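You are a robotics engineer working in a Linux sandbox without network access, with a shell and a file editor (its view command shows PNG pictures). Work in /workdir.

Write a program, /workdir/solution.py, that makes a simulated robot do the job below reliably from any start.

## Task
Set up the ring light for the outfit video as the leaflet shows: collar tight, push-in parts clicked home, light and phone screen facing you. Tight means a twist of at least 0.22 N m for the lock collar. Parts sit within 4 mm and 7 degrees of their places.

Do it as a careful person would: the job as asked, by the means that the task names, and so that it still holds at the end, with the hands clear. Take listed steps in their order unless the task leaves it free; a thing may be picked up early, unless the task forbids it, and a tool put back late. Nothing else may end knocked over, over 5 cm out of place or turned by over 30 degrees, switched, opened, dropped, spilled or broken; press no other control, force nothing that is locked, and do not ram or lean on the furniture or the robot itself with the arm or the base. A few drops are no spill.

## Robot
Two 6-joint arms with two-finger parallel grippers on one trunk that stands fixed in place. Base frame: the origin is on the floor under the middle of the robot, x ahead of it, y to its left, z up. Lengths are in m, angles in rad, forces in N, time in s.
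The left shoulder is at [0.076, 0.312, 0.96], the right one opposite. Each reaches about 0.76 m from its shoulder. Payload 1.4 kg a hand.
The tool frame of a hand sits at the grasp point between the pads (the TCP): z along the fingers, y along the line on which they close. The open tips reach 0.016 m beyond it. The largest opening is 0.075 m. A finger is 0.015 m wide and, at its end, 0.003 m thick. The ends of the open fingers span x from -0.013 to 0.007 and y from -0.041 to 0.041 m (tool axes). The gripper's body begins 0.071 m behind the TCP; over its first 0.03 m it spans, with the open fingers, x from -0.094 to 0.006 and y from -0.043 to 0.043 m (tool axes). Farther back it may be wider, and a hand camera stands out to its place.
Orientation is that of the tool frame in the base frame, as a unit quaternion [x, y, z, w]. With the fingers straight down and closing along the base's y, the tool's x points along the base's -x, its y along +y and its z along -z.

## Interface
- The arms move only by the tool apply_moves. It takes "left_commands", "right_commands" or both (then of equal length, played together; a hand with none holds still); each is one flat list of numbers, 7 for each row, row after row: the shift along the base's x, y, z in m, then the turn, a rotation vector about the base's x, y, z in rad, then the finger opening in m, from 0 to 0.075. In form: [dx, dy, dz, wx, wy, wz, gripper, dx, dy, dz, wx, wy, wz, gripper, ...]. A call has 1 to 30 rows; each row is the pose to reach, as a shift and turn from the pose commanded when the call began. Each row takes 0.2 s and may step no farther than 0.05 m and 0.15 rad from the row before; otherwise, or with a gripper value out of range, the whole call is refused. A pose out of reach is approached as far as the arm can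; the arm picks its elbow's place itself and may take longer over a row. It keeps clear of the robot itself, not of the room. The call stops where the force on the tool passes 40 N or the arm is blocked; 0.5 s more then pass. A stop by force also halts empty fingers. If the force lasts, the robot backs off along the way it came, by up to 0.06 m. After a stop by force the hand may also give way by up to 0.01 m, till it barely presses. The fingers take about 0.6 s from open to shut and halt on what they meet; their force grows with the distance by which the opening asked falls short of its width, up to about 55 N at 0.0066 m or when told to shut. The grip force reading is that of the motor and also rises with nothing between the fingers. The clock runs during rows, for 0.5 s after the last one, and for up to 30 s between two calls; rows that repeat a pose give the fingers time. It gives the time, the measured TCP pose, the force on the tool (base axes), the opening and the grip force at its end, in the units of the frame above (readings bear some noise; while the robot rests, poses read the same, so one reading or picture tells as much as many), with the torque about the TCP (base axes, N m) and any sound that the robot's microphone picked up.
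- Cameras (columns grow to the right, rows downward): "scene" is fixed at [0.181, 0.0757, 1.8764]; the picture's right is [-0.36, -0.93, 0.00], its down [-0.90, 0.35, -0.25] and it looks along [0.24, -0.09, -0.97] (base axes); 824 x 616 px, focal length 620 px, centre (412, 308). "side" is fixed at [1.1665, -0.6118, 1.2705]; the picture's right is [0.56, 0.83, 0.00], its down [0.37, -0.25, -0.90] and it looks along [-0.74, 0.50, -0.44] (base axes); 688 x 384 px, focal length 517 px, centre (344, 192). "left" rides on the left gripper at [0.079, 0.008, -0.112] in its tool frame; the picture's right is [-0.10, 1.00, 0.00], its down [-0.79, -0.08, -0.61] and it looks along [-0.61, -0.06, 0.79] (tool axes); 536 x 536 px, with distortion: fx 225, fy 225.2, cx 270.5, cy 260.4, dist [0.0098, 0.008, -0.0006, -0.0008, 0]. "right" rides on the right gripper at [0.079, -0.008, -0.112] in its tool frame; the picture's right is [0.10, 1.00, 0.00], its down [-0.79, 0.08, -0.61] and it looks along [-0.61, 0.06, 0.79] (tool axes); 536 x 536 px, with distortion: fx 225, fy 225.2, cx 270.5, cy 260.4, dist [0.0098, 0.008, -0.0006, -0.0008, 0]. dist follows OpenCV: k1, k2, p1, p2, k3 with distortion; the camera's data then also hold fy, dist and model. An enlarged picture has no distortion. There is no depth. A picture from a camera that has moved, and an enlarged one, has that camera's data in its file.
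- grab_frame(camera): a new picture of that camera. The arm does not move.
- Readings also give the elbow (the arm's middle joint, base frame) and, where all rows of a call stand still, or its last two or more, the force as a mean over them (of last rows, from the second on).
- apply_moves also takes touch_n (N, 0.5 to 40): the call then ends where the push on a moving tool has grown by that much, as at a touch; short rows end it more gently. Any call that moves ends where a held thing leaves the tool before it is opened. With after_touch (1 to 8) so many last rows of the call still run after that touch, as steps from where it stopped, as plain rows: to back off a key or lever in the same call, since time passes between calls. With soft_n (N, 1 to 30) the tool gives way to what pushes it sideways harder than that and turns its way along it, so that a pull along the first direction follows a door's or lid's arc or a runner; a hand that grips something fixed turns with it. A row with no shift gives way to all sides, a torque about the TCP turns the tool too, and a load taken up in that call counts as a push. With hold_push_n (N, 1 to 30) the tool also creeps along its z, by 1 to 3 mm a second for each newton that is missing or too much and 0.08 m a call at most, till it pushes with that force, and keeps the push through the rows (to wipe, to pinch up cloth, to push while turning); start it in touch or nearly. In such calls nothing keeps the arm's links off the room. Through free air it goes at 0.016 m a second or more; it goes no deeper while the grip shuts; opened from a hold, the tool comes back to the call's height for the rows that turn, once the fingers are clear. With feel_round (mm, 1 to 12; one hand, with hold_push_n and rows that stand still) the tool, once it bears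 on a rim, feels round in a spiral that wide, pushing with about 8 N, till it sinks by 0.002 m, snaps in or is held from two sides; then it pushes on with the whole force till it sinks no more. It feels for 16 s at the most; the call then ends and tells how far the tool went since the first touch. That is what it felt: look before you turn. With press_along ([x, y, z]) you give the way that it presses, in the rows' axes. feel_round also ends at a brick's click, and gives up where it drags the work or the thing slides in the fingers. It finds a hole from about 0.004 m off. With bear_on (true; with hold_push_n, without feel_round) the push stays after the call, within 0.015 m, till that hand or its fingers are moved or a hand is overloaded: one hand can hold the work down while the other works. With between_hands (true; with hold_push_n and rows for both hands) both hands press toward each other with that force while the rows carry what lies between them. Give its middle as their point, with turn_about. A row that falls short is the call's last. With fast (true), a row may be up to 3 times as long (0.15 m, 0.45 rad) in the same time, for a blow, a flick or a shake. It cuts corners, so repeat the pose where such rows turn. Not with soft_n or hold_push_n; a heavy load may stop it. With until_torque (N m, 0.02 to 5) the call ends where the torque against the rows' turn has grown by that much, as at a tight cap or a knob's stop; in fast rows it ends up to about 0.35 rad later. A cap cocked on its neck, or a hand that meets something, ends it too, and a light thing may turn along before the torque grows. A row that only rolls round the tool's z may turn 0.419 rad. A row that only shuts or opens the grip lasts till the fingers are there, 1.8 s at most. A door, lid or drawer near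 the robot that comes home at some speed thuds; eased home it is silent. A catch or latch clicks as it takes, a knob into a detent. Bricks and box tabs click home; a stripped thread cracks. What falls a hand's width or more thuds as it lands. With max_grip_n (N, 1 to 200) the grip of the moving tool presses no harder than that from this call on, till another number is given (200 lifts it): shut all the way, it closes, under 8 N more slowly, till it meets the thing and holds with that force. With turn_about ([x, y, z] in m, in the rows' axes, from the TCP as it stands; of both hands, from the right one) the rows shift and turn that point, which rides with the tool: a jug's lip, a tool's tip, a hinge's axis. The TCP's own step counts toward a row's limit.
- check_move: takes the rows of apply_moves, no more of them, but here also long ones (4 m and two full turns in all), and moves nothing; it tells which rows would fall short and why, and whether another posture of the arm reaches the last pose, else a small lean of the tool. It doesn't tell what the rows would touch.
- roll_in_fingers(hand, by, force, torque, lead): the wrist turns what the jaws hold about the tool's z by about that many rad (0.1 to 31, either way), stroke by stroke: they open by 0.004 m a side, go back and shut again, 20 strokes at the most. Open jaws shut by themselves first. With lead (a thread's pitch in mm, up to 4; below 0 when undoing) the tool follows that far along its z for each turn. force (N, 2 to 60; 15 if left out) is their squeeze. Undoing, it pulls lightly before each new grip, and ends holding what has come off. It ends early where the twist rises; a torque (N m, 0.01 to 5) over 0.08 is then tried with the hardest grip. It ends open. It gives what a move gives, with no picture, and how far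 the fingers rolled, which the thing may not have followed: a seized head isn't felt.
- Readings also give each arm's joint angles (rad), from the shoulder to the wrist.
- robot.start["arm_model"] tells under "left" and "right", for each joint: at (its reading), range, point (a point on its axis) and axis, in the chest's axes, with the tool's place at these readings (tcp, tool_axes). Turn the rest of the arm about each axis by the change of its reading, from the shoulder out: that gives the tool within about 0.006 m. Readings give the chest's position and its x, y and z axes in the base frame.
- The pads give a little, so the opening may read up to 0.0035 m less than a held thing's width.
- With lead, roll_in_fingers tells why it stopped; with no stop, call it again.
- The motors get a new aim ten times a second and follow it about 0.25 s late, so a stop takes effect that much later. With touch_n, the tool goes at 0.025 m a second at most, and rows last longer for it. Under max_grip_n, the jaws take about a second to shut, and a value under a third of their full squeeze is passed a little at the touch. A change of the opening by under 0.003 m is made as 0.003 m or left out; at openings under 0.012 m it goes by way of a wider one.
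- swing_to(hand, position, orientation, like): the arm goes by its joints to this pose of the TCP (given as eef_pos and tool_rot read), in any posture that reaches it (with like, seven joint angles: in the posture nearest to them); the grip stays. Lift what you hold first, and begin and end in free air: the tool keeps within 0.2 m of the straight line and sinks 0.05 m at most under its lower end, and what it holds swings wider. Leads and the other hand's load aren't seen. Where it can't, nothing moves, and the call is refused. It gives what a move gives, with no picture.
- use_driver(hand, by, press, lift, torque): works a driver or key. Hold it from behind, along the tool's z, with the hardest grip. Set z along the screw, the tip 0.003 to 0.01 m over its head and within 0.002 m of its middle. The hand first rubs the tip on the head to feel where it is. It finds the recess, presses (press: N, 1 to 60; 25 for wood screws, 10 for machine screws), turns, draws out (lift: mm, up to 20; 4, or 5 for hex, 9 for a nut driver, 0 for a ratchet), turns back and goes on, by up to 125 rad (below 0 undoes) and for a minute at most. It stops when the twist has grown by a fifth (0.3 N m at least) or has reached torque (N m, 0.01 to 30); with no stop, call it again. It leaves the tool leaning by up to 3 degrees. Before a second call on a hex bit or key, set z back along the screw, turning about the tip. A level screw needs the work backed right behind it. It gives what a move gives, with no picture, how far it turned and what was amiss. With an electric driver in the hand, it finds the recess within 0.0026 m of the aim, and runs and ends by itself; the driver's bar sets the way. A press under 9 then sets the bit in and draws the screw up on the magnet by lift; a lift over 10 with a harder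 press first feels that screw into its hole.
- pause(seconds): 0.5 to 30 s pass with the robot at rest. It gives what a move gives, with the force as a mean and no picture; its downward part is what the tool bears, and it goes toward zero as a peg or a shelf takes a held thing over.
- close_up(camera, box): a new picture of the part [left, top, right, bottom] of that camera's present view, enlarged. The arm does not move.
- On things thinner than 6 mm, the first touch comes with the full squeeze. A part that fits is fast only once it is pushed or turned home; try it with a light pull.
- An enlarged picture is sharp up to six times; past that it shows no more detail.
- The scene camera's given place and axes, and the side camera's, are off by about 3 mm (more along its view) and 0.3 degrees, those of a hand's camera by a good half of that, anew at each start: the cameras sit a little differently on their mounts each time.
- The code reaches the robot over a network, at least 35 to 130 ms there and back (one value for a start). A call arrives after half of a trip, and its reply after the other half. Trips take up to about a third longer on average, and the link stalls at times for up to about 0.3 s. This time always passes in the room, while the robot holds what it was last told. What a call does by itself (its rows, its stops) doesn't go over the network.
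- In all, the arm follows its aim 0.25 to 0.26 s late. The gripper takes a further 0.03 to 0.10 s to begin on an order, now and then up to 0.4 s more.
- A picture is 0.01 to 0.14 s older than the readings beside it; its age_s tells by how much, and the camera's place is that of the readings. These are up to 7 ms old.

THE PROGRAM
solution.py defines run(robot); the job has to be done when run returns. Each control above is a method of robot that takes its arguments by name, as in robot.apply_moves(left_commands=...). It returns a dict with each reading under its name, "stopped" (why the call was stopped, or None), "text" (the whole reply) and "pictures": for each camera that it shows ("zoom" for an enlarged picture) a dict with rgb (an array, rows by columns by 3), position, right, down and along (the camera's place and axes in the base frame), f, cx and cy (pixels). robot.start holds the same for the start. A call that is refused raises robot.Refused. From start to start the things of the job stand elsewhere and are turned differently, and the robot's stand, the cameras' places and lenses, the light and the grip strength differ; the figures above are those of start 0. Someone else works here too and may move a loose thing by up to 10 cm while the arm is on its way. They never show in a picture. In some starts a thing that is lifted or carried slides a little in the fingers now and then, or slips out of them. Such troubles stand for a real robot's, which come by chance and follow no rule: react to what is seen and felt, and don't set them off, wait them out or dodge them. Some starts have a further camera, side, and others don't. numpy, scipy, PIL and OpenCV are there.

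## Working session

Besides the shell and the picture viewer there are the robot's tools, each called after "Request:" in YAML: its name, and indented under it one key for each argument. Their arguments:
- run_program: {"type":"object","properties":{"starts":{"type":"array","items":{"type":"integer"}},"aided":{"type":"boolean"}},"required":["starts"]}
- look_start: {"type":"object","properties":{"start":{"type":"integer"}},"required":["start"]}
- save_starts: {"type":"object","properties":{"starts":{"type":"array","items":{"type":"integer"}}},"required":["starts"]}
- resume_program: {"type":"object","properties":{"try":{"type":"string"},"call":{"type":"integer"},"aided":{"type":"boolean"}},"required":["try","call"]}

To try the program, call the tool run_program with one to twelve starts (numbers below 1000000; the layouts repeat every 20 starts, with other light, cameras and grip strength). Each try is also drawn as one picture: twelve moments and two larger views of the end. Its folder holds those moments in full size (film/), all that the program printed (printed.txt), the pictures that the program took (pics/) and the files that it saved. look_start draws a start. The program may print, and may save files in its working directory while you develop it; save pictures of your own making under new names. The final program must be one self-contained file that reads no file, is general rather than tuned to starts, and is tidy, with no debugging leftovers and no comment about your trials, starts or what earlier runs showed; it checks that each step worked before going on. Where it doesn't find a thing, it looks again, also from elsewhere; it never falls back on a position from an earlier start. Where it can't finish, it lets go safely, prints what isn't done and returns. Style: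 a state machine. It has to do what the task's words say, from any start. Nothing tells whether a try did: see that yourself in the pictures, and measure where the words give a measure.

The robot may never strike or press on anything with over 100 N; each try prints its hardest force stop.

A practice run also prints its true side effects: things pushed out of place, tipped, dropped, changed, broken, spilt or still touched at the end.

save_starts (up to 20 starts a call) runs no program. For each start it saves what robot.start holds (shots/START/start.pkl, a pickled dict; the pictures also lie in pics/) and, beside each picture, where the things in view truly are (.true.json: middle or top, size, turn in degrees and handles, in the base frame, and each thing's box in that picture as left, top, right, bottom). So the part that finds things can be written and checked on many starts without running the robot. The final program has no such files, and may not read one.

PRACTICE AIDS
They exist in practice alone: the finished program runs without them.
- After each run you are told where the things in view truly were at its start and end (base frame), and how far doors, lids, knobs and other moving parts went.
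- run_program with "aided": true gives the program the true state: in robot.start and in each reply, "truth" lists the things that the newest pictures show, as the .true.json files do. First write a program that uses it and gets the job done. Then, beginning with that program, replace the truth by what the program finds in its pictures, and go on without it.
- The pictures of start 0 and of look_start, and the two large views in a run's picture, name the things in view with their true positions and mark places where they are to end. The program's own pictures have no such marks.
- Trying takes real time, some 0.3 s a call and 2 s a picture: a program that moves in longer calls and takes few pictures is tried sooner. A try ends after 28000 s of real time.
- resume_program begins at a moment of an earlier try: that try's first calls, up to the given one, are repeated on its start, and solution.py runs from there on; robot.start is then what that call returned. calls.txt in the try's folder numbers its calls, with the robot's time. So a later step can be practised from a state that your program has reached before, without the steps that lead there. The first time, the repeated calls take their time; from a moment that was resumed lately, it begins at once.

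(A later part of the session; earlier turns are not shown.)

View /workdir/v/m0.jpg

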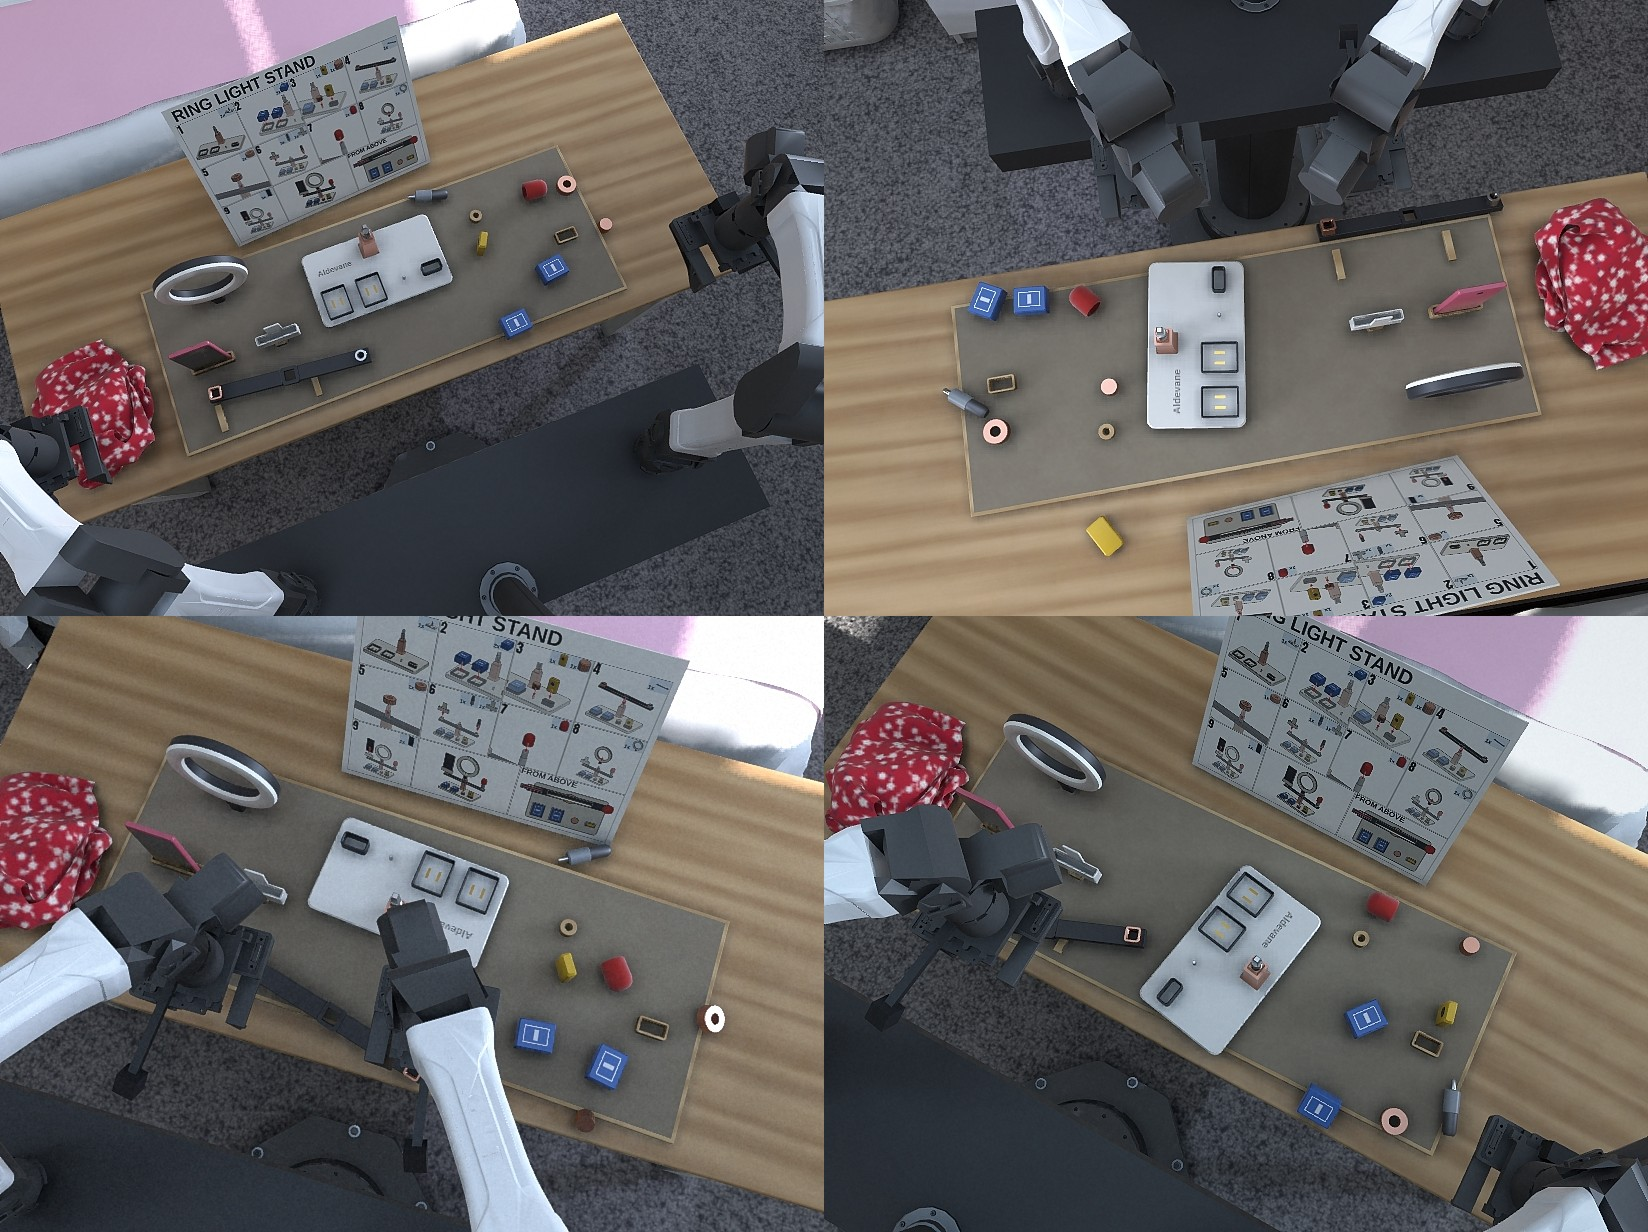

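View /workdir/runs/003_start1/pics/000_scene.png

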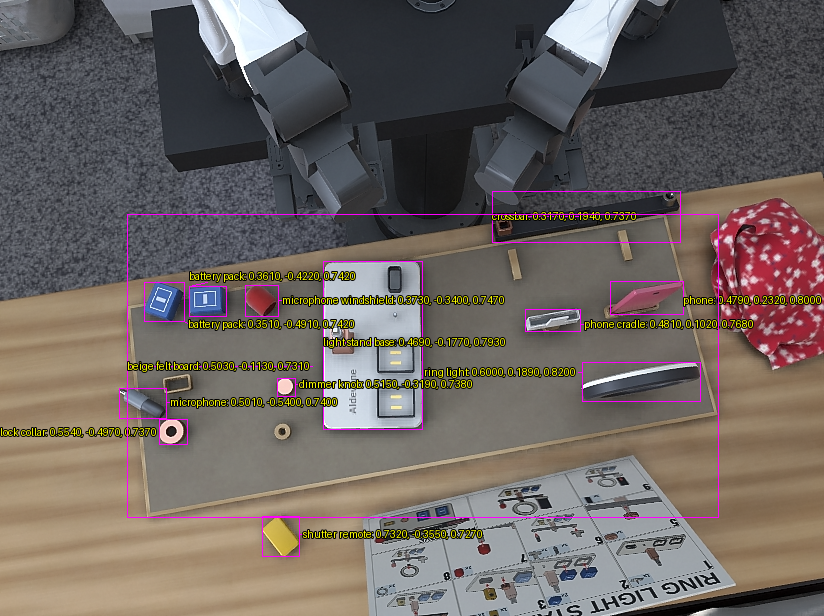

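View /workdir/v/m1.jpg

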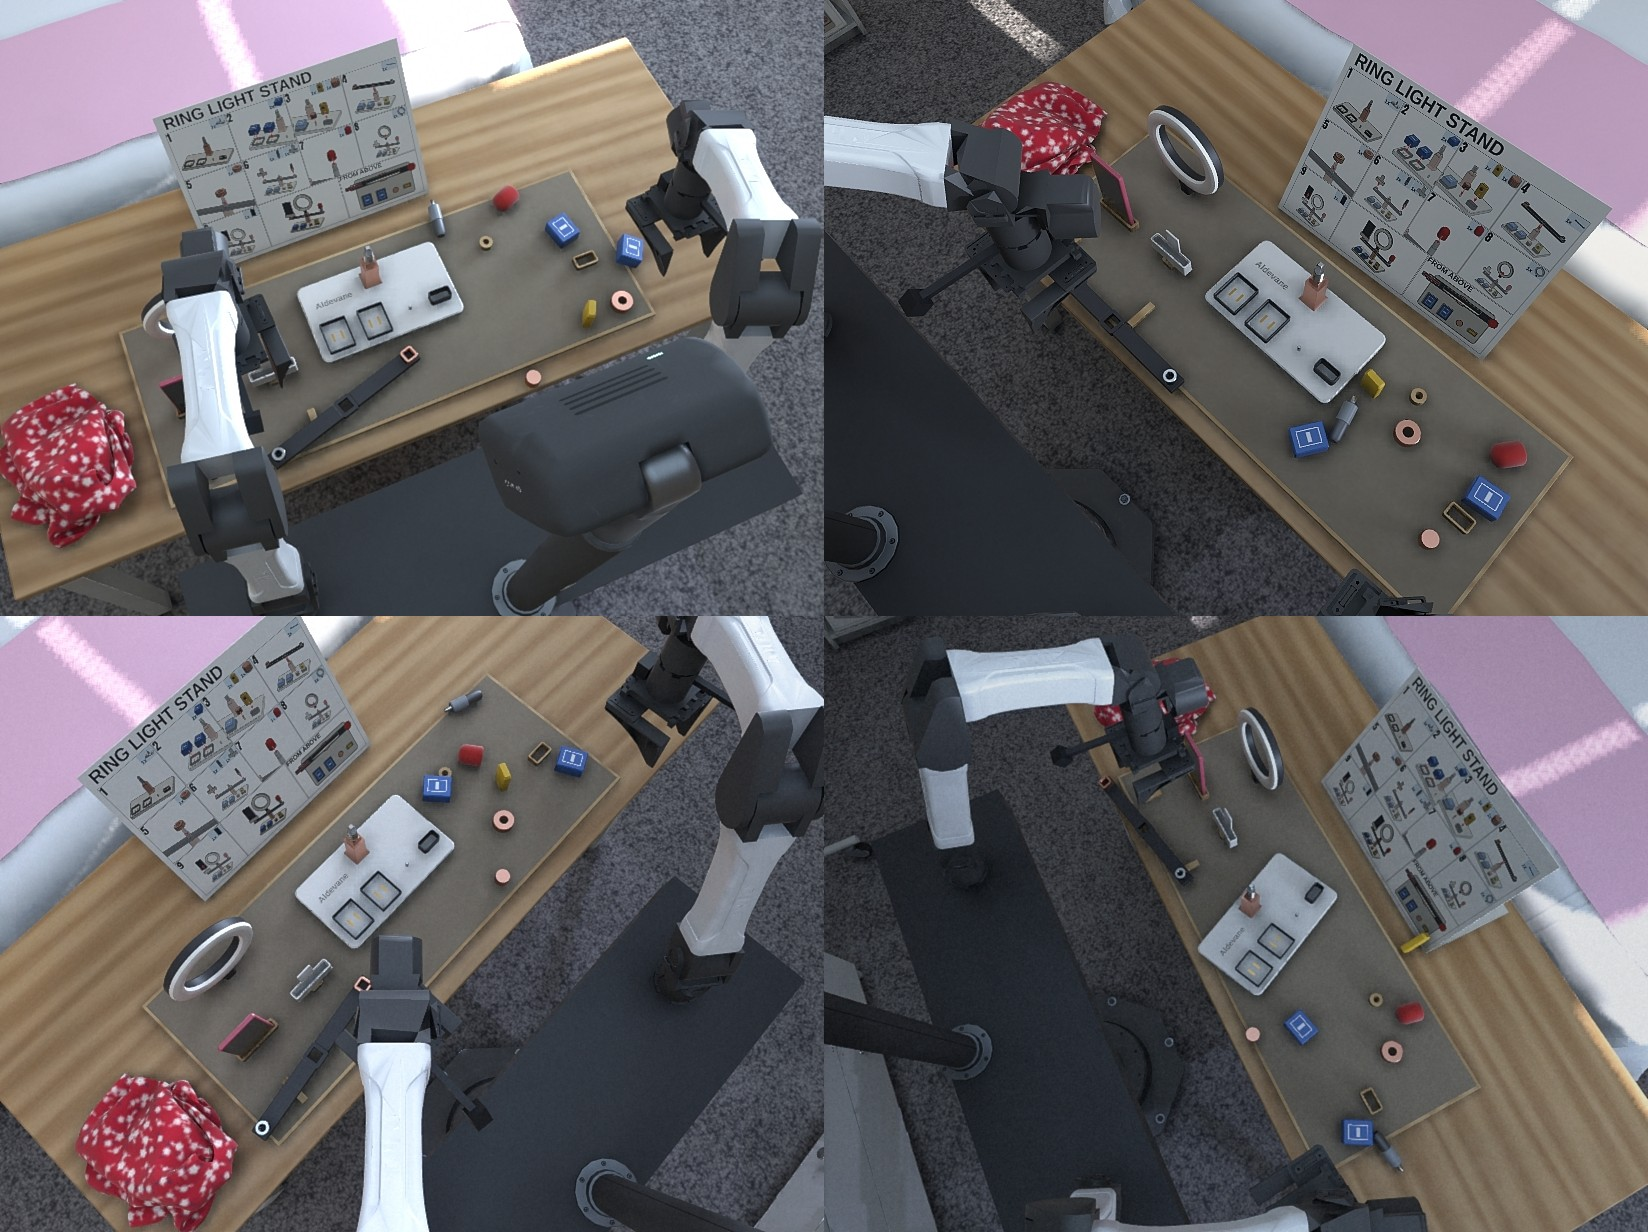

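View /workdir/v/m2.jpg

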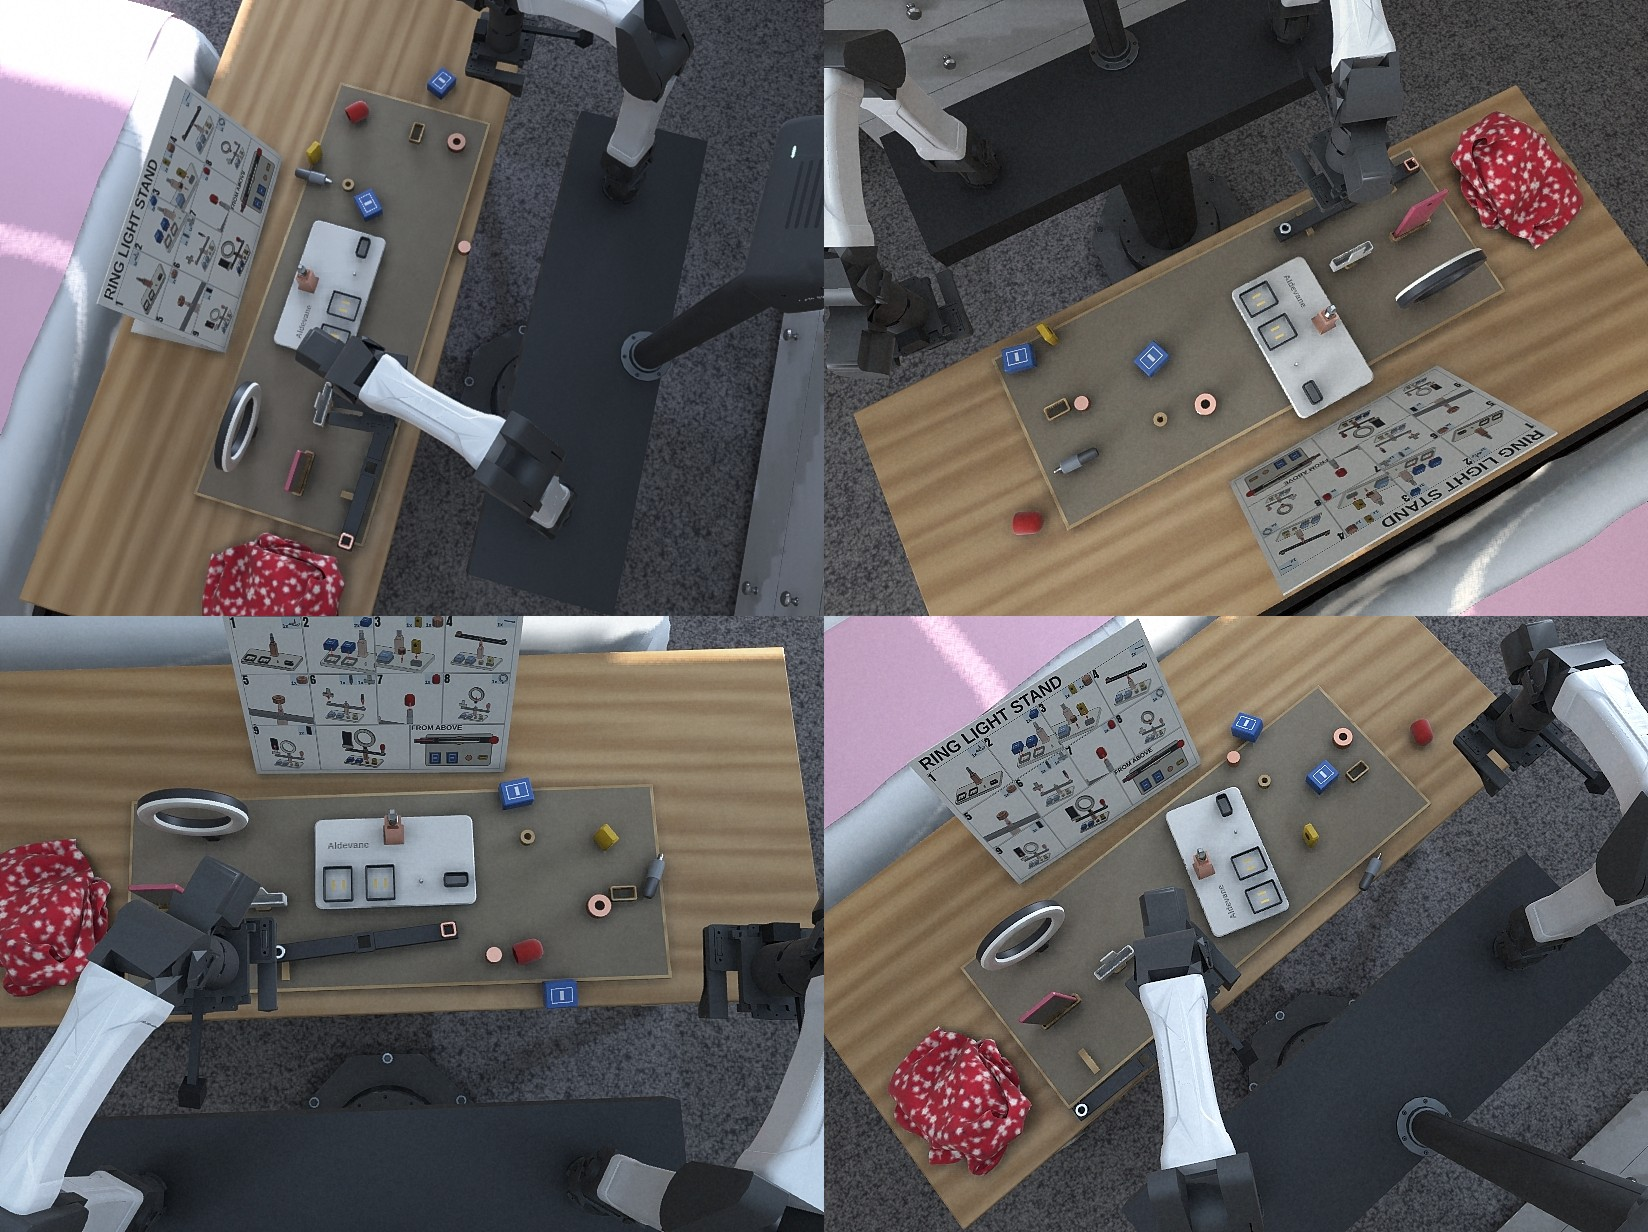

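View /workdir/v/m3.jpg

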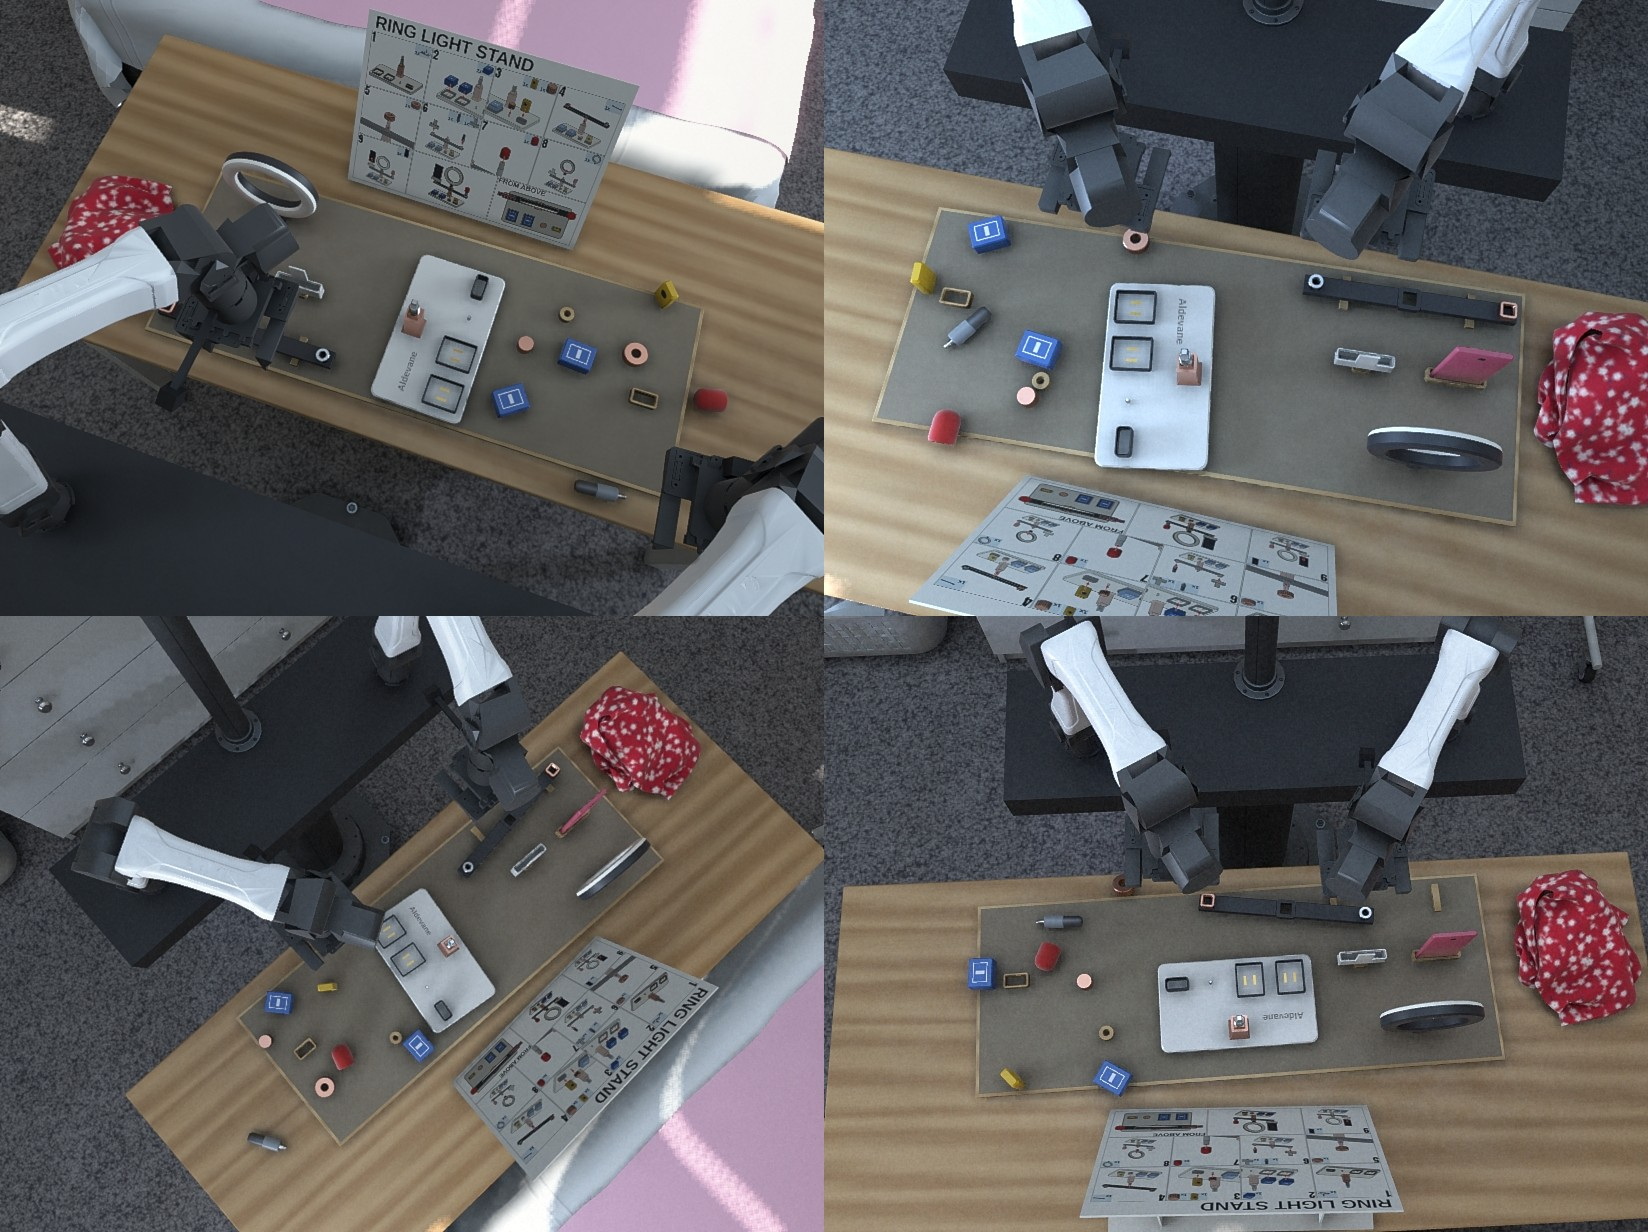

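View /workdir/v/m4.jpg

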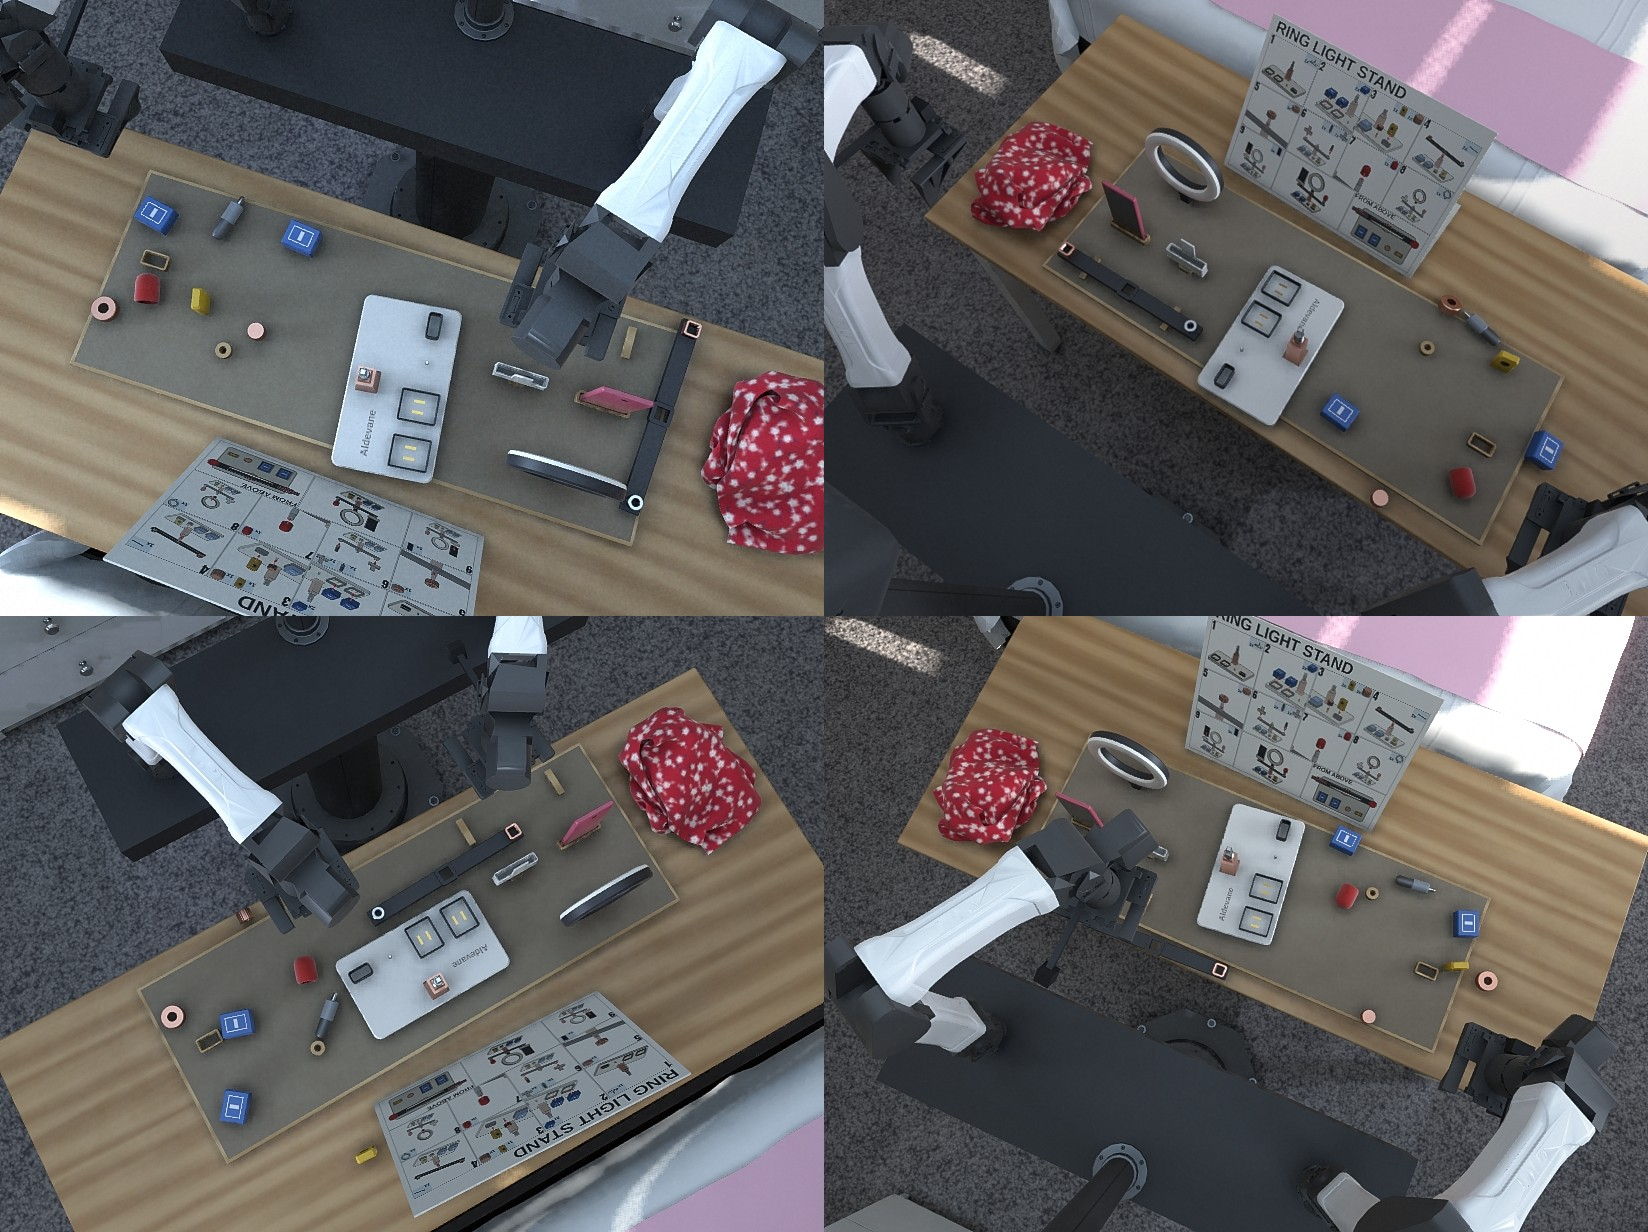

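```bash
cd /workdir; mkdir -p dev
python3 - <<'E'
import pickle,numpy as np
from scipy.spatial.transform import Rotation as Ro
np.set_printoptions(precision=5,suppress=True,linewidth=150)
# zero-posture model
for side in ('left','right'):
  acc=[]
  for i in range(20):
    s=pickle.load(open(f'shots/{i}/start.pkl','rb'))
    m=s['arm_model'][side]
    P=np.array(m['point']);A=np.array(m['axis']);q=np.array(m['at']);t=np.array(m['tcp']);R=np.array(m['tool_axes'])
    q0=np.array([0,0,0,0,0,np.pi/2,0])
    for j in range(7):
        if j==2: continue
        r=Ro.from_rotvec(A[j]/np.linalg.norm(A[j])*(q0[j]-q[j]))
        for k in range(j+1,7):
            P[k]=P[j]+r.apply(P[k]-P[j]);A[k]=r.apply(A[k])
        t=P[j]+r.apply(t-P[j]);R=r.apply(R)
    acc.append(np.vstack([P,A,t,R]))
  acc=np.array(acc);print(side);print(np.hstack([acc.mean(0),acc.std(0)]))
for i in range(20):
    s=pickle.load(open(f'shots/{i}/start.pkl','rb'))
    o=[]
    for side in ('left','right'):
        p=s['pictures'][side];R=Ro.from_quat(s[side+'_tool_rot']).as_matrix()
        o+=[R.T@(p['position']-np.array(s[side+'_eef_pos'])),R.T@p['along'],p['f'],p['cx'],p['cy']]
    print(i,*o, np.array(p['dist']), s['pictures']['side']['position'])
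print(s['text'])
E
python3 -c "import cv2,scipy,numpy;print(cv2.__version__,scipy.__version__,numpy.__version__)"; pip list 2>/dev/null | head -40; which gcc cc
```

```text
left
[[ 0.06     0.3     -0.0409   0.       0.       0.     ]
 [ 0.07999  0.29997 -0.       0.00004  0.00003  0.     ]
 [ 0.07999  0.29997 -0.       0.00004  0.00003  0.     ]
 [ 0.08     0.29999  0.264    0.00003  0.00003  0.00003]
 [ 0.02     0.29998  0.50899  0.00005  0.00003  0.00006]
 [-0.0195   0.29999  0.58299  0.00006  0.00003  0.00006]
 [ 0.01999  0.3      0.61829  0.00006  0.00003  0.00005]
 [ 0.       0.      -1.       0.       0.       0.     ]
 [-0.00001  1.00001  0.       0.00005  0.00003  0.     ]
 [ 0.       0.       0.       0.       0.       0.     ]
 [-0.00001  1.00001 -0.       0.00005  0.00003  0.     ]
 [-0.00001  1.00001  0.       0.00005  0.00003  0.     ]
 [-1.00001 -0.00002  0.00001  0.00002  0.00008  0.0001 ]
 [ 0.       0.00001 -1.       0.00009  0.00006  0.00003]
 [ 0.06399  0.30001  0.74929  0.00007  0.00004  0.00007]
 [ 1.00002 -0.00001 -0.00001  0.00002  0.00009  0.00011]
 [-0.       1.00002  0.00001  0.00011  0.00002  0.00006]
 [-0.      -0.00001  1.       0.00009  0.00006  0.00003]]
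right
[[ 0.06    -0.3     -0.0409   0.       0.       0.     ]
 [ 0.08    -0.29997 -0.       0.00003  0.00003  0.     ]
 [ 0.08    -0.29997 -0.       0.00003  0.00003  0.     ]
 [ 0.08001 -0.29997  0.264    0.00003  0.00003  0.00003]
 [ 0.02001 -0.29998  0.50898  0.00005  0.00004  0.00006]
 [-0.01948 -0.29999  0.58298  0.00006  0.00003  0.00006]
 [ 0.02001 -0.3      0.61827  0.00006  0.00003  0.00006]
 [ 0.       0.       1.       0.       0.       0.     ]
 [ 0.       1.       0.       0.00006  0.00003  0.     ]
 [ 0.       0.       0.       0.       0.       0.     ]
 [ 0.       1.       0.       0.00006  0.00003  0.     ]
 [ 0.       1.       0.       0.00006  0.00003  0.     ]
 [ 1.       0.       0.       0.00003  0.0001   0.0001 ]
 [-0.       0.       1.00001  0.00009  0.00006  0.00003]
 [ 0.06402 -0.3      0.74928  0.00007  0.00004  0.00007]
 [ 1.00001  0.00001  0.00001  0.00002  0.00009  0.00009]
 [-0.00001  1.      -0.00001  0.00008  0.00003  0.00006]
 [-0.       0.       1.00001  0.00009  0.00006  0.00003]]
0 [ 0.07895  0.00836 -0.11255] [-0.60941 -0.06031  0.79061] 225.0 270.5 260.4 [ 0.07754 -0.00855 -0.11282] [-0.60897  0.06069  0.79096] 225.0 270.5 260.4 [ 0.0098  0.008  -0.0006 -0.0008  0.    ] [ 1.1665 -0.6118  1.2705]
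1 [ 0.07903  0.00801 -0.11199] [-0.61155 -0.05843  0.7891 ] 225.0 270.5 260.4 [ 0.07794 -0.00892 -0.11295] [-0.60941  0.05979  0.79069] 225.0 270.5 260.4 [ 0.0098  0.008  -0.0006 -0.0008  0.    ] [ 0.0757 -0.922   1.2713]
2 [ 0.07971  0.00744 -0.11216] [-0.60969 -0.06009  0.79031] 225.0 270.5 260.4 [ 0.07845 -0.00593 -0.11302] [-0.61004  0.0579   0.79021] 225.0 270.5 260.4 [ 0.0098  0.008  -0.0006 -0.0008  0.    ] [-0.0168  1.0924  1.1559]
3 [ 0.07902  0.00651 -0.11208] [-0.60979 -0.05645  0.79057] 225.0 270.5 260.4 [ 0.08022 -0.00722 -0.11297] [-0.60954  0.06095  0.79032] 225.0 270.5 260.4 [ 0.0098  0.008  -0.0006 -0.0008  0.    ] [0.1487 0.7143 1.1421]
4 [ 0.07955  0.00743 -0.11237] [-0.60819 -0.05937  0.79164] 225.0 270.5 260.4 [ 0.07946 -0.00651 -0.1128 ] [-0.6082   0.06041  0.79136] 225.0 270.5 260.4 [ 0.0098  0.008  -0.0006 -0.0008  0.    ] [0.1605 0.8177 1.1737]
5 [ 0.0796   0.00672 -0.11262] [-0.60808 -0.05701  0.79179] 225.0 270.5 260.4 [ 0.07939 -0.00612 -0.11327] [-0.60886  0.06145  0.79083] 225.0 270.5 260.4 [ 0.0098  0.008  -0.0006 -0.0008  0.    ] [0.1556 0.6616 1.0843]
6 [ 0.07822  0.00795 -0.11277] [-0.60727 -0.05825  0.79236] 225.0 270.5 260.4 [ 0.07926 -0.00904 -0.11289] [-0.60781  0.06084  0.79178] 225.0 270.5 260.4 [ 0.0098  0.008  -0.0006 -0.0008  0.    ] [0.0553 0.7254 1.1066]
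7 [ 0.07965  0.00817 -0.11203] [-0.60975 -0.05822  0.7905 ] 225.0 270.5 260.4 [ 0.07788 -0.00645 -0.11279] [-0.6103   0.06116  0.78988] 225.0 270.5 260.4 [ 0.0098  0.008  -0.0006 -0.0008  0.    ] [-0.0715 -0.7839  1.159 ]
8 [ 0.07863  0.00725 -0.11253] [-0.60744 -0.06238  0.79195] 225.0 270.5 260.4 [ 0.08041 -0.00721 -0.11291] [-0.60893  0.05808  0.79114] 225.0 270.5 260.4 [ 0.0098  0.008  -0.0006 -0.0008  0.    ] [-0.2215 -1.6163  1.1987]
9 [ 0.07925  0.00859 -0.11219] [-0.60951 -0.05912  0.79058] 225.0 270.5 260.4 [ 0.07711 -0.00792 -0.11325] [-0.6097   0.06137  0.79019] 225.0 270.5 260.4 [ 0.0098  0.008  -0.0006 -0.0008  0.    ] [-0.1314 -1.2158  1.1544]
10 [ 0.07946  0.00731 -0.11259] [-0.60864 -0.06081  0.79121] 225.0 270.5 260.4 [ 0.07878 -0.00628 -0.1132 ] [-0.6095   0.05856  0.79061] 225.0 270.5 260.4 [ 0.0098  0.008  -0.0006 -0.0008  0.    ] [0.2148 0.7883 1.0893]
11 [ 0.07966  0.0071  -0.11241] [-0.60984 -0.05981  0.79019] 225.0 270.5 260.4 [ 0.07963 -0.00659 -0.11287] [-0.61021  0.06054  0.78989] 225.0 270.5 260.4 [ 0.0098  0.008  -0.0006 -0.0008  0.    ] [0.2432 1.2244 1.2563]
12 [ 0.07958  0.00775 -0.1122 ] [-0.60858 -0.06179  0.79103] 225.0 270.5 260.4 [ 0.07901 -0.00629 -0.11305] [-0.60882  0.05907  0.79112] 225.0 270.5 260.4 [ 0.0098  0.008  -0.0006 -0.0008  0.    ] [ 0.0143 -0.9245  1.078 ]
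13 [ 0.07875  0.00865 -0.11266] [-0.61024 -0.05978  0.79008] 225.0 270.5 260.4 [ 0.07736 -0.00846 -0.11294] [-0.61095  0.05988  0.78931] 225.0 270.5 260.4 [ 0.0098  0.008  -0.0006 -0.0008  0.    ] [-0.1312 -1.0747  1.2681]
14 [ 0.07912  0.00852 -0.11216] [-0.61105 -0.05858  0.78949] 225.0 270.5 260.4 [ 0.07739 -0.00789 -0.11314] [-0.61018  0.05876  0.78996] 225.0 270.5 260.4 [ 0.0098  0.008  -0.0006 -0.0008  0.    ] [ 0.1014 -0.9509  1.0995]
15 [ 0.078    0.00754 -0.11245] [-0.60794 -0.0593   0.79172] 225.0 270.5 260.4 [ 0.08034 -0.00823 -0.11313] [-0.6095   0.05977  0.79054] 225.0 270.5 260.4 [ 0.0098  0.008  -0.0006 -0.0008  0.    ] [-0.1205 -1.1547  1.3618]
16 [ 0.07831  0.00815 -0.11216] [-0.6101  -0.06085  0.79006] 225.0 270.5 260.4 [ 0.07954 -0.00964 -0.11309] [-0.60922  0.05917  0.79082] 225.0 270.5 260.4 [ 0.0098  0.008  -0.0006 -0.0008  0.    ] [0.2325 0.9355 1.0565]
17 [ 0.07831  0.0078  -0.11224] [-0.61027 -0.0588   0.78997] 225.0 270.5 260.4 [ 0.07917 -0.00941 -0.11293] [-0.61017  0.05777  0.7902 ] 225.0 270.5 260.4 [ 0.0098  0.008  -0.0006 -0.0008  0.    ] [-0.301  -1.1198  1.2358]
18 [ 0.07817  0.00763 -0.1122 ] [-0.60963 -0.05935  0.7904 ] 225.0 270.5 260.4 [ 0.07978 -0.00913 -0.11304] [-0.60977  0.06145  0.79025] 225.0 270.5 260.4 [ 0.0098  0.008  -0.0006 -0.0008  0.    ] [-0.0707 -0.8076  1.2468]
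19 [ 0.07879  0.00717 -0.11257] [-0.61035 -0.05954  0.78984] 225.0 270.5 260.4 [ 0.08016 -0.00793 -0.11279] [-0.60939  0.05977  0.79059] 225.0 270.5 260.4 [ 0.0098  0.008  -0.0006 -0.0008  0.    ] [0.1969 0.8038 1.2145]
clock: 0.0
left_eef_pos: [0.2909, 0.1631, 0.9915]
left_tool_rot: [0.001, 1.0, -0.007, 0.001]
left_ft_force: [0.6, 0.0, -0.6]
left_ft_torque: [-0.05, 0.01, 0.02]
left_width: 0.0749
left_grasp_force: 0.0
left_joint angles: [0.456, 0.126, 0.0, 1.646, 1.363, 1.559, 0.454]
left_elbow: [0.1081, 0.277, 1.2221]
right_eef_pos: [0.2807, -0.4361, 0.9532]
right_tool_rot: [0.003, 1.0, 0.002, -0.004]
right_ft_force: [1.0, -0.6, 0.4]
right_ft_torque: [0.01, 0.0, -0.01]
right_width: 0.0749
right_grasp_force: 0.1
right_joint angles: [-0.475, 0.113, 0.0, 1.815, 1.223, 1.571, -0.469]
right_elbow: [0.104, -0.3228, 1.2219]
chest position: [0.0001, 0.0001, 0.9598]
chest axes: [[1.0, 0.0, 0.0], [0.0, 1.0, 0.0], [0.0, 0.0, 1.0]]
4.12.0 1.16.1 2.3.5which: no gcc in (/usr/local/sbin:/usr/local/bin:/usr/sbin:/usr/bin:/sbin:/bin)
which: no cc in (/usr/local/sbin:/usr/local/bin:/usr/sbin:/usr/bin:/sbin:/bin)
```

```bash
cd /workdir; cat > dev/kin.py <<'E'
import numpy as np
from scipy.spatial.transform import Rotation as Ro
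def rot(v): return Ro.from_rotvec(v).as_matrix()
def rv(R): return Ro.from_matrix(R).as_rotvec()
def rx(a): return rot([a,0,0])
def ry(a): return rot([0,a,0])
def rz(a): return rot([0,0,a])
def pose(R=None,p=(0,0,0)):
    T=np.eye(4)
    if R is not None: T[:3,:3]=R
    T[:3,3]=p; return T
def inv(T): return pose(T[:3,:3].T,-T[:3,:3].T@T[:3,3])
Y={'left':.3,'right':-.3}
LO=np.array([-2.58,-1.535,.035,-1.535,-1.535,-2.059]);HI=-LO.copy();HI[1]=2.059;HI[2]=3.054
def canon(side,q):
    q=np.array(q);s=-1 if side=='left' else 1
    return np.array([s*q[0],q[1],q[3],q[4],s*(q[5]-np.pi/2),s*q[6]])
def frames(side,q):
    T=pose(rz(q[0]),(.06,Y[side],.96));F=[T]
    for R,p in ((ry(q[1]),(.02,0,0)),(ry(q[2]),(0,0,.264)),(ry(q[3]),(-.06,0,.245)),(rx(q[4]),(0,0,.074)),(rz(q[5]),(0,0,.0353)),(None,(.044,0,.131))):
        T=T@pose(R,p);F.append(T)
    return F
def fk(side,q): return frames(side,q)[-1]
def ik(side,T):
    R=T[:3,:3];W=T[:3,3]-R@[.044,0,.1663]-[.06,Y[side],.96]
    q1=np.arctan2(W[1],W[0]);Rl=rz(-q1)@R;z=Rl[:,2]
    q5=-np.arcsin(z[1]);ph=np.arctan2(z[0],z[2])%(2*np.pi)
    if ph>5.5: ph-=2*np.pi
    M=(ry(ph)@rx(q5)).T@Rl;q6=np.arctan2(M[1,0],M[0,0])
    r=np.hypot(W[0],W[1])-.02-.074*np.sin(ph);h=W[2]-.074*np.cos(ph)
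    a,b=.264,np.hypot(.06,.245);c=(r*r+h*h-a*a-b*b)/(2*a*b)
    if abs(c)>1: return None
    e=np.arccos(c);q2=np.arctan2(r,h)-np.arctan2(b*np.sin(e),a+b*c);q3=e+np.arctan2(.06,.245)
    q=np.array([q1,q2,q3,ph-q2-q3,q5,q6])
    return q if (q>=LO).all() and (q<=HI).all() else None
DOWN=np.diag([-1.,1,-1])
def tool(yaw,tilt=0.): return rz(yaw)@ry(-tilt)@DOWN
def read(r,side): return pose(Ro.from_quat(r[side+'_tool_rot']).as_matrix(),r[side+'_eef_pos'])
E
cat > dev/probe.py <<'E'
import numpy as np,time,pickle
from kin import *
np.set_printoptions(precision=4,suppress=True,linewidth=170)
class B:
    def __init__(s,robot):
        s.robot=robot;s.r=robot.start;s.cmd={h:read(s.r,h) for h in Y};s.g={h:s.r[h+'_width'] for h in Y};s.log=[]
    def go(s,h,T,g=None,step=.03,ang=.12,hold=0,**kw):
        if g is not None: s.g[h]=g
        while True:
            C=s.cmd[h];d=T[:3,3]-C[:3,3];w=rv(T[:3,:3]@C[:3,:3].T)
            n=max(1,int(np.ceil(max(np.linalg.norm(d)/step,np.linalg.norm(w)/ang))));m=min(n,30-hold)
            rows=[[*(d*k/n),*(w*k/n),min(s.g[h],.075)] for k in range(1,m+1)];rows+=[rows[-1]]*hold
            t=time.time();s.r=s.robot.apply_moves(**{h+'_commands':[float(x) for r in rows for x in r]},**kw);s.dt=time.time()-t
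            s.cmd[h]=pose(rot(w*m/n)@C[:3,:3],C[:3,3]+d*m/n)
            if m==n or s.r['stopped']: break
        return s.r
    def show(s,h,tag=''):
        M=read(s.r,h);C=s.cmd[h]
        print(tag,'t=%.1f'%s.r['clock'],'real %.1f'%s.dt,'pos',M[:3,3],'err mm',((M[:3,3]-C[:3,3])*1e3).round(1),'deg',np.degrees(rv(M[:3,:3]@C[:3,:3].T)).round(2),'F',s.r[h+'_ft_force'],'w',s.r[h+'_width'],s.r['stopped'],list(s.r.get('pictures',{})))
def project(p,X):
    d=np.array(X)-p['position'];return np.array([p['cx']+p['f']*(d@p['right'])/(d@p['along']),p['cy']+p['f']*(d@p['down'])/(d@p['along'])])
E
cat > solution.py <<'E'
import sys,time
sys.path.insert(0,'/workdir/dev')
from probe import *
def run(robot):
    b=B(robot);h='right'
    print(fk(h,canon(h,b.r[h+'_joint angles'])),read(b.r,h),ik(h,read(b.r,h)))
    T=pose(tool(.5,.4),(.42,-.15,.90))
    b.go(h,T);b.show(h);print(b.r['text'])
    for d in ([.001,0,0],[.001,0,0],[.001,0,0],[.001,0,0],[-.001,0,0],[-.001,0,0],[-.001,0,0],[-.002,0,0],[0,.001,0],[0,.001,0],[0,.002,0],[0,-.001,0],[0,-.001,0],[0,-.002,0],[0,0,.001],[0,0,.001],[0,0,.002],[0,0,.004],[0,0,-.002],[0,0,-.002],[0,0,-.004],[0,0,0],[0,0,0]):
        T=T.copy();T[:3,3]+=d;b.go(h,T);b.show(h,str(d))
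    t=time.time();r=robot.pause(seconds=2);b.r=r;b.show(h,'pause')
    t=time.time();r=robot.grab_frame(camera=h);print('grab',time.time()-t,r.keys())
    t=time.time();r=robot.close_up(camera=h,box=[168,168,368,368]);print('zoom',time.time()-t,r['pictures']['zoom']['rgb'].shape,{k:v for k,v in r['pictures']['zoom'].items() if k!='rgb'})
    t=time.time();r=robot.close_up(camera=h,box=[100,200,400,300]);print('zoom',time.time()-t,r['pictures']['zoom']['rgb'].shape,{k:v for k,v in r['pictures']['zoom'].items() if k!='rgb'})
    t=time.time();r=robot.check_move(right_commands=[.3,0,0,0,0,0,.05]);print('check',time.time()-t,r['text'])
E
```

```text
(no output)
```

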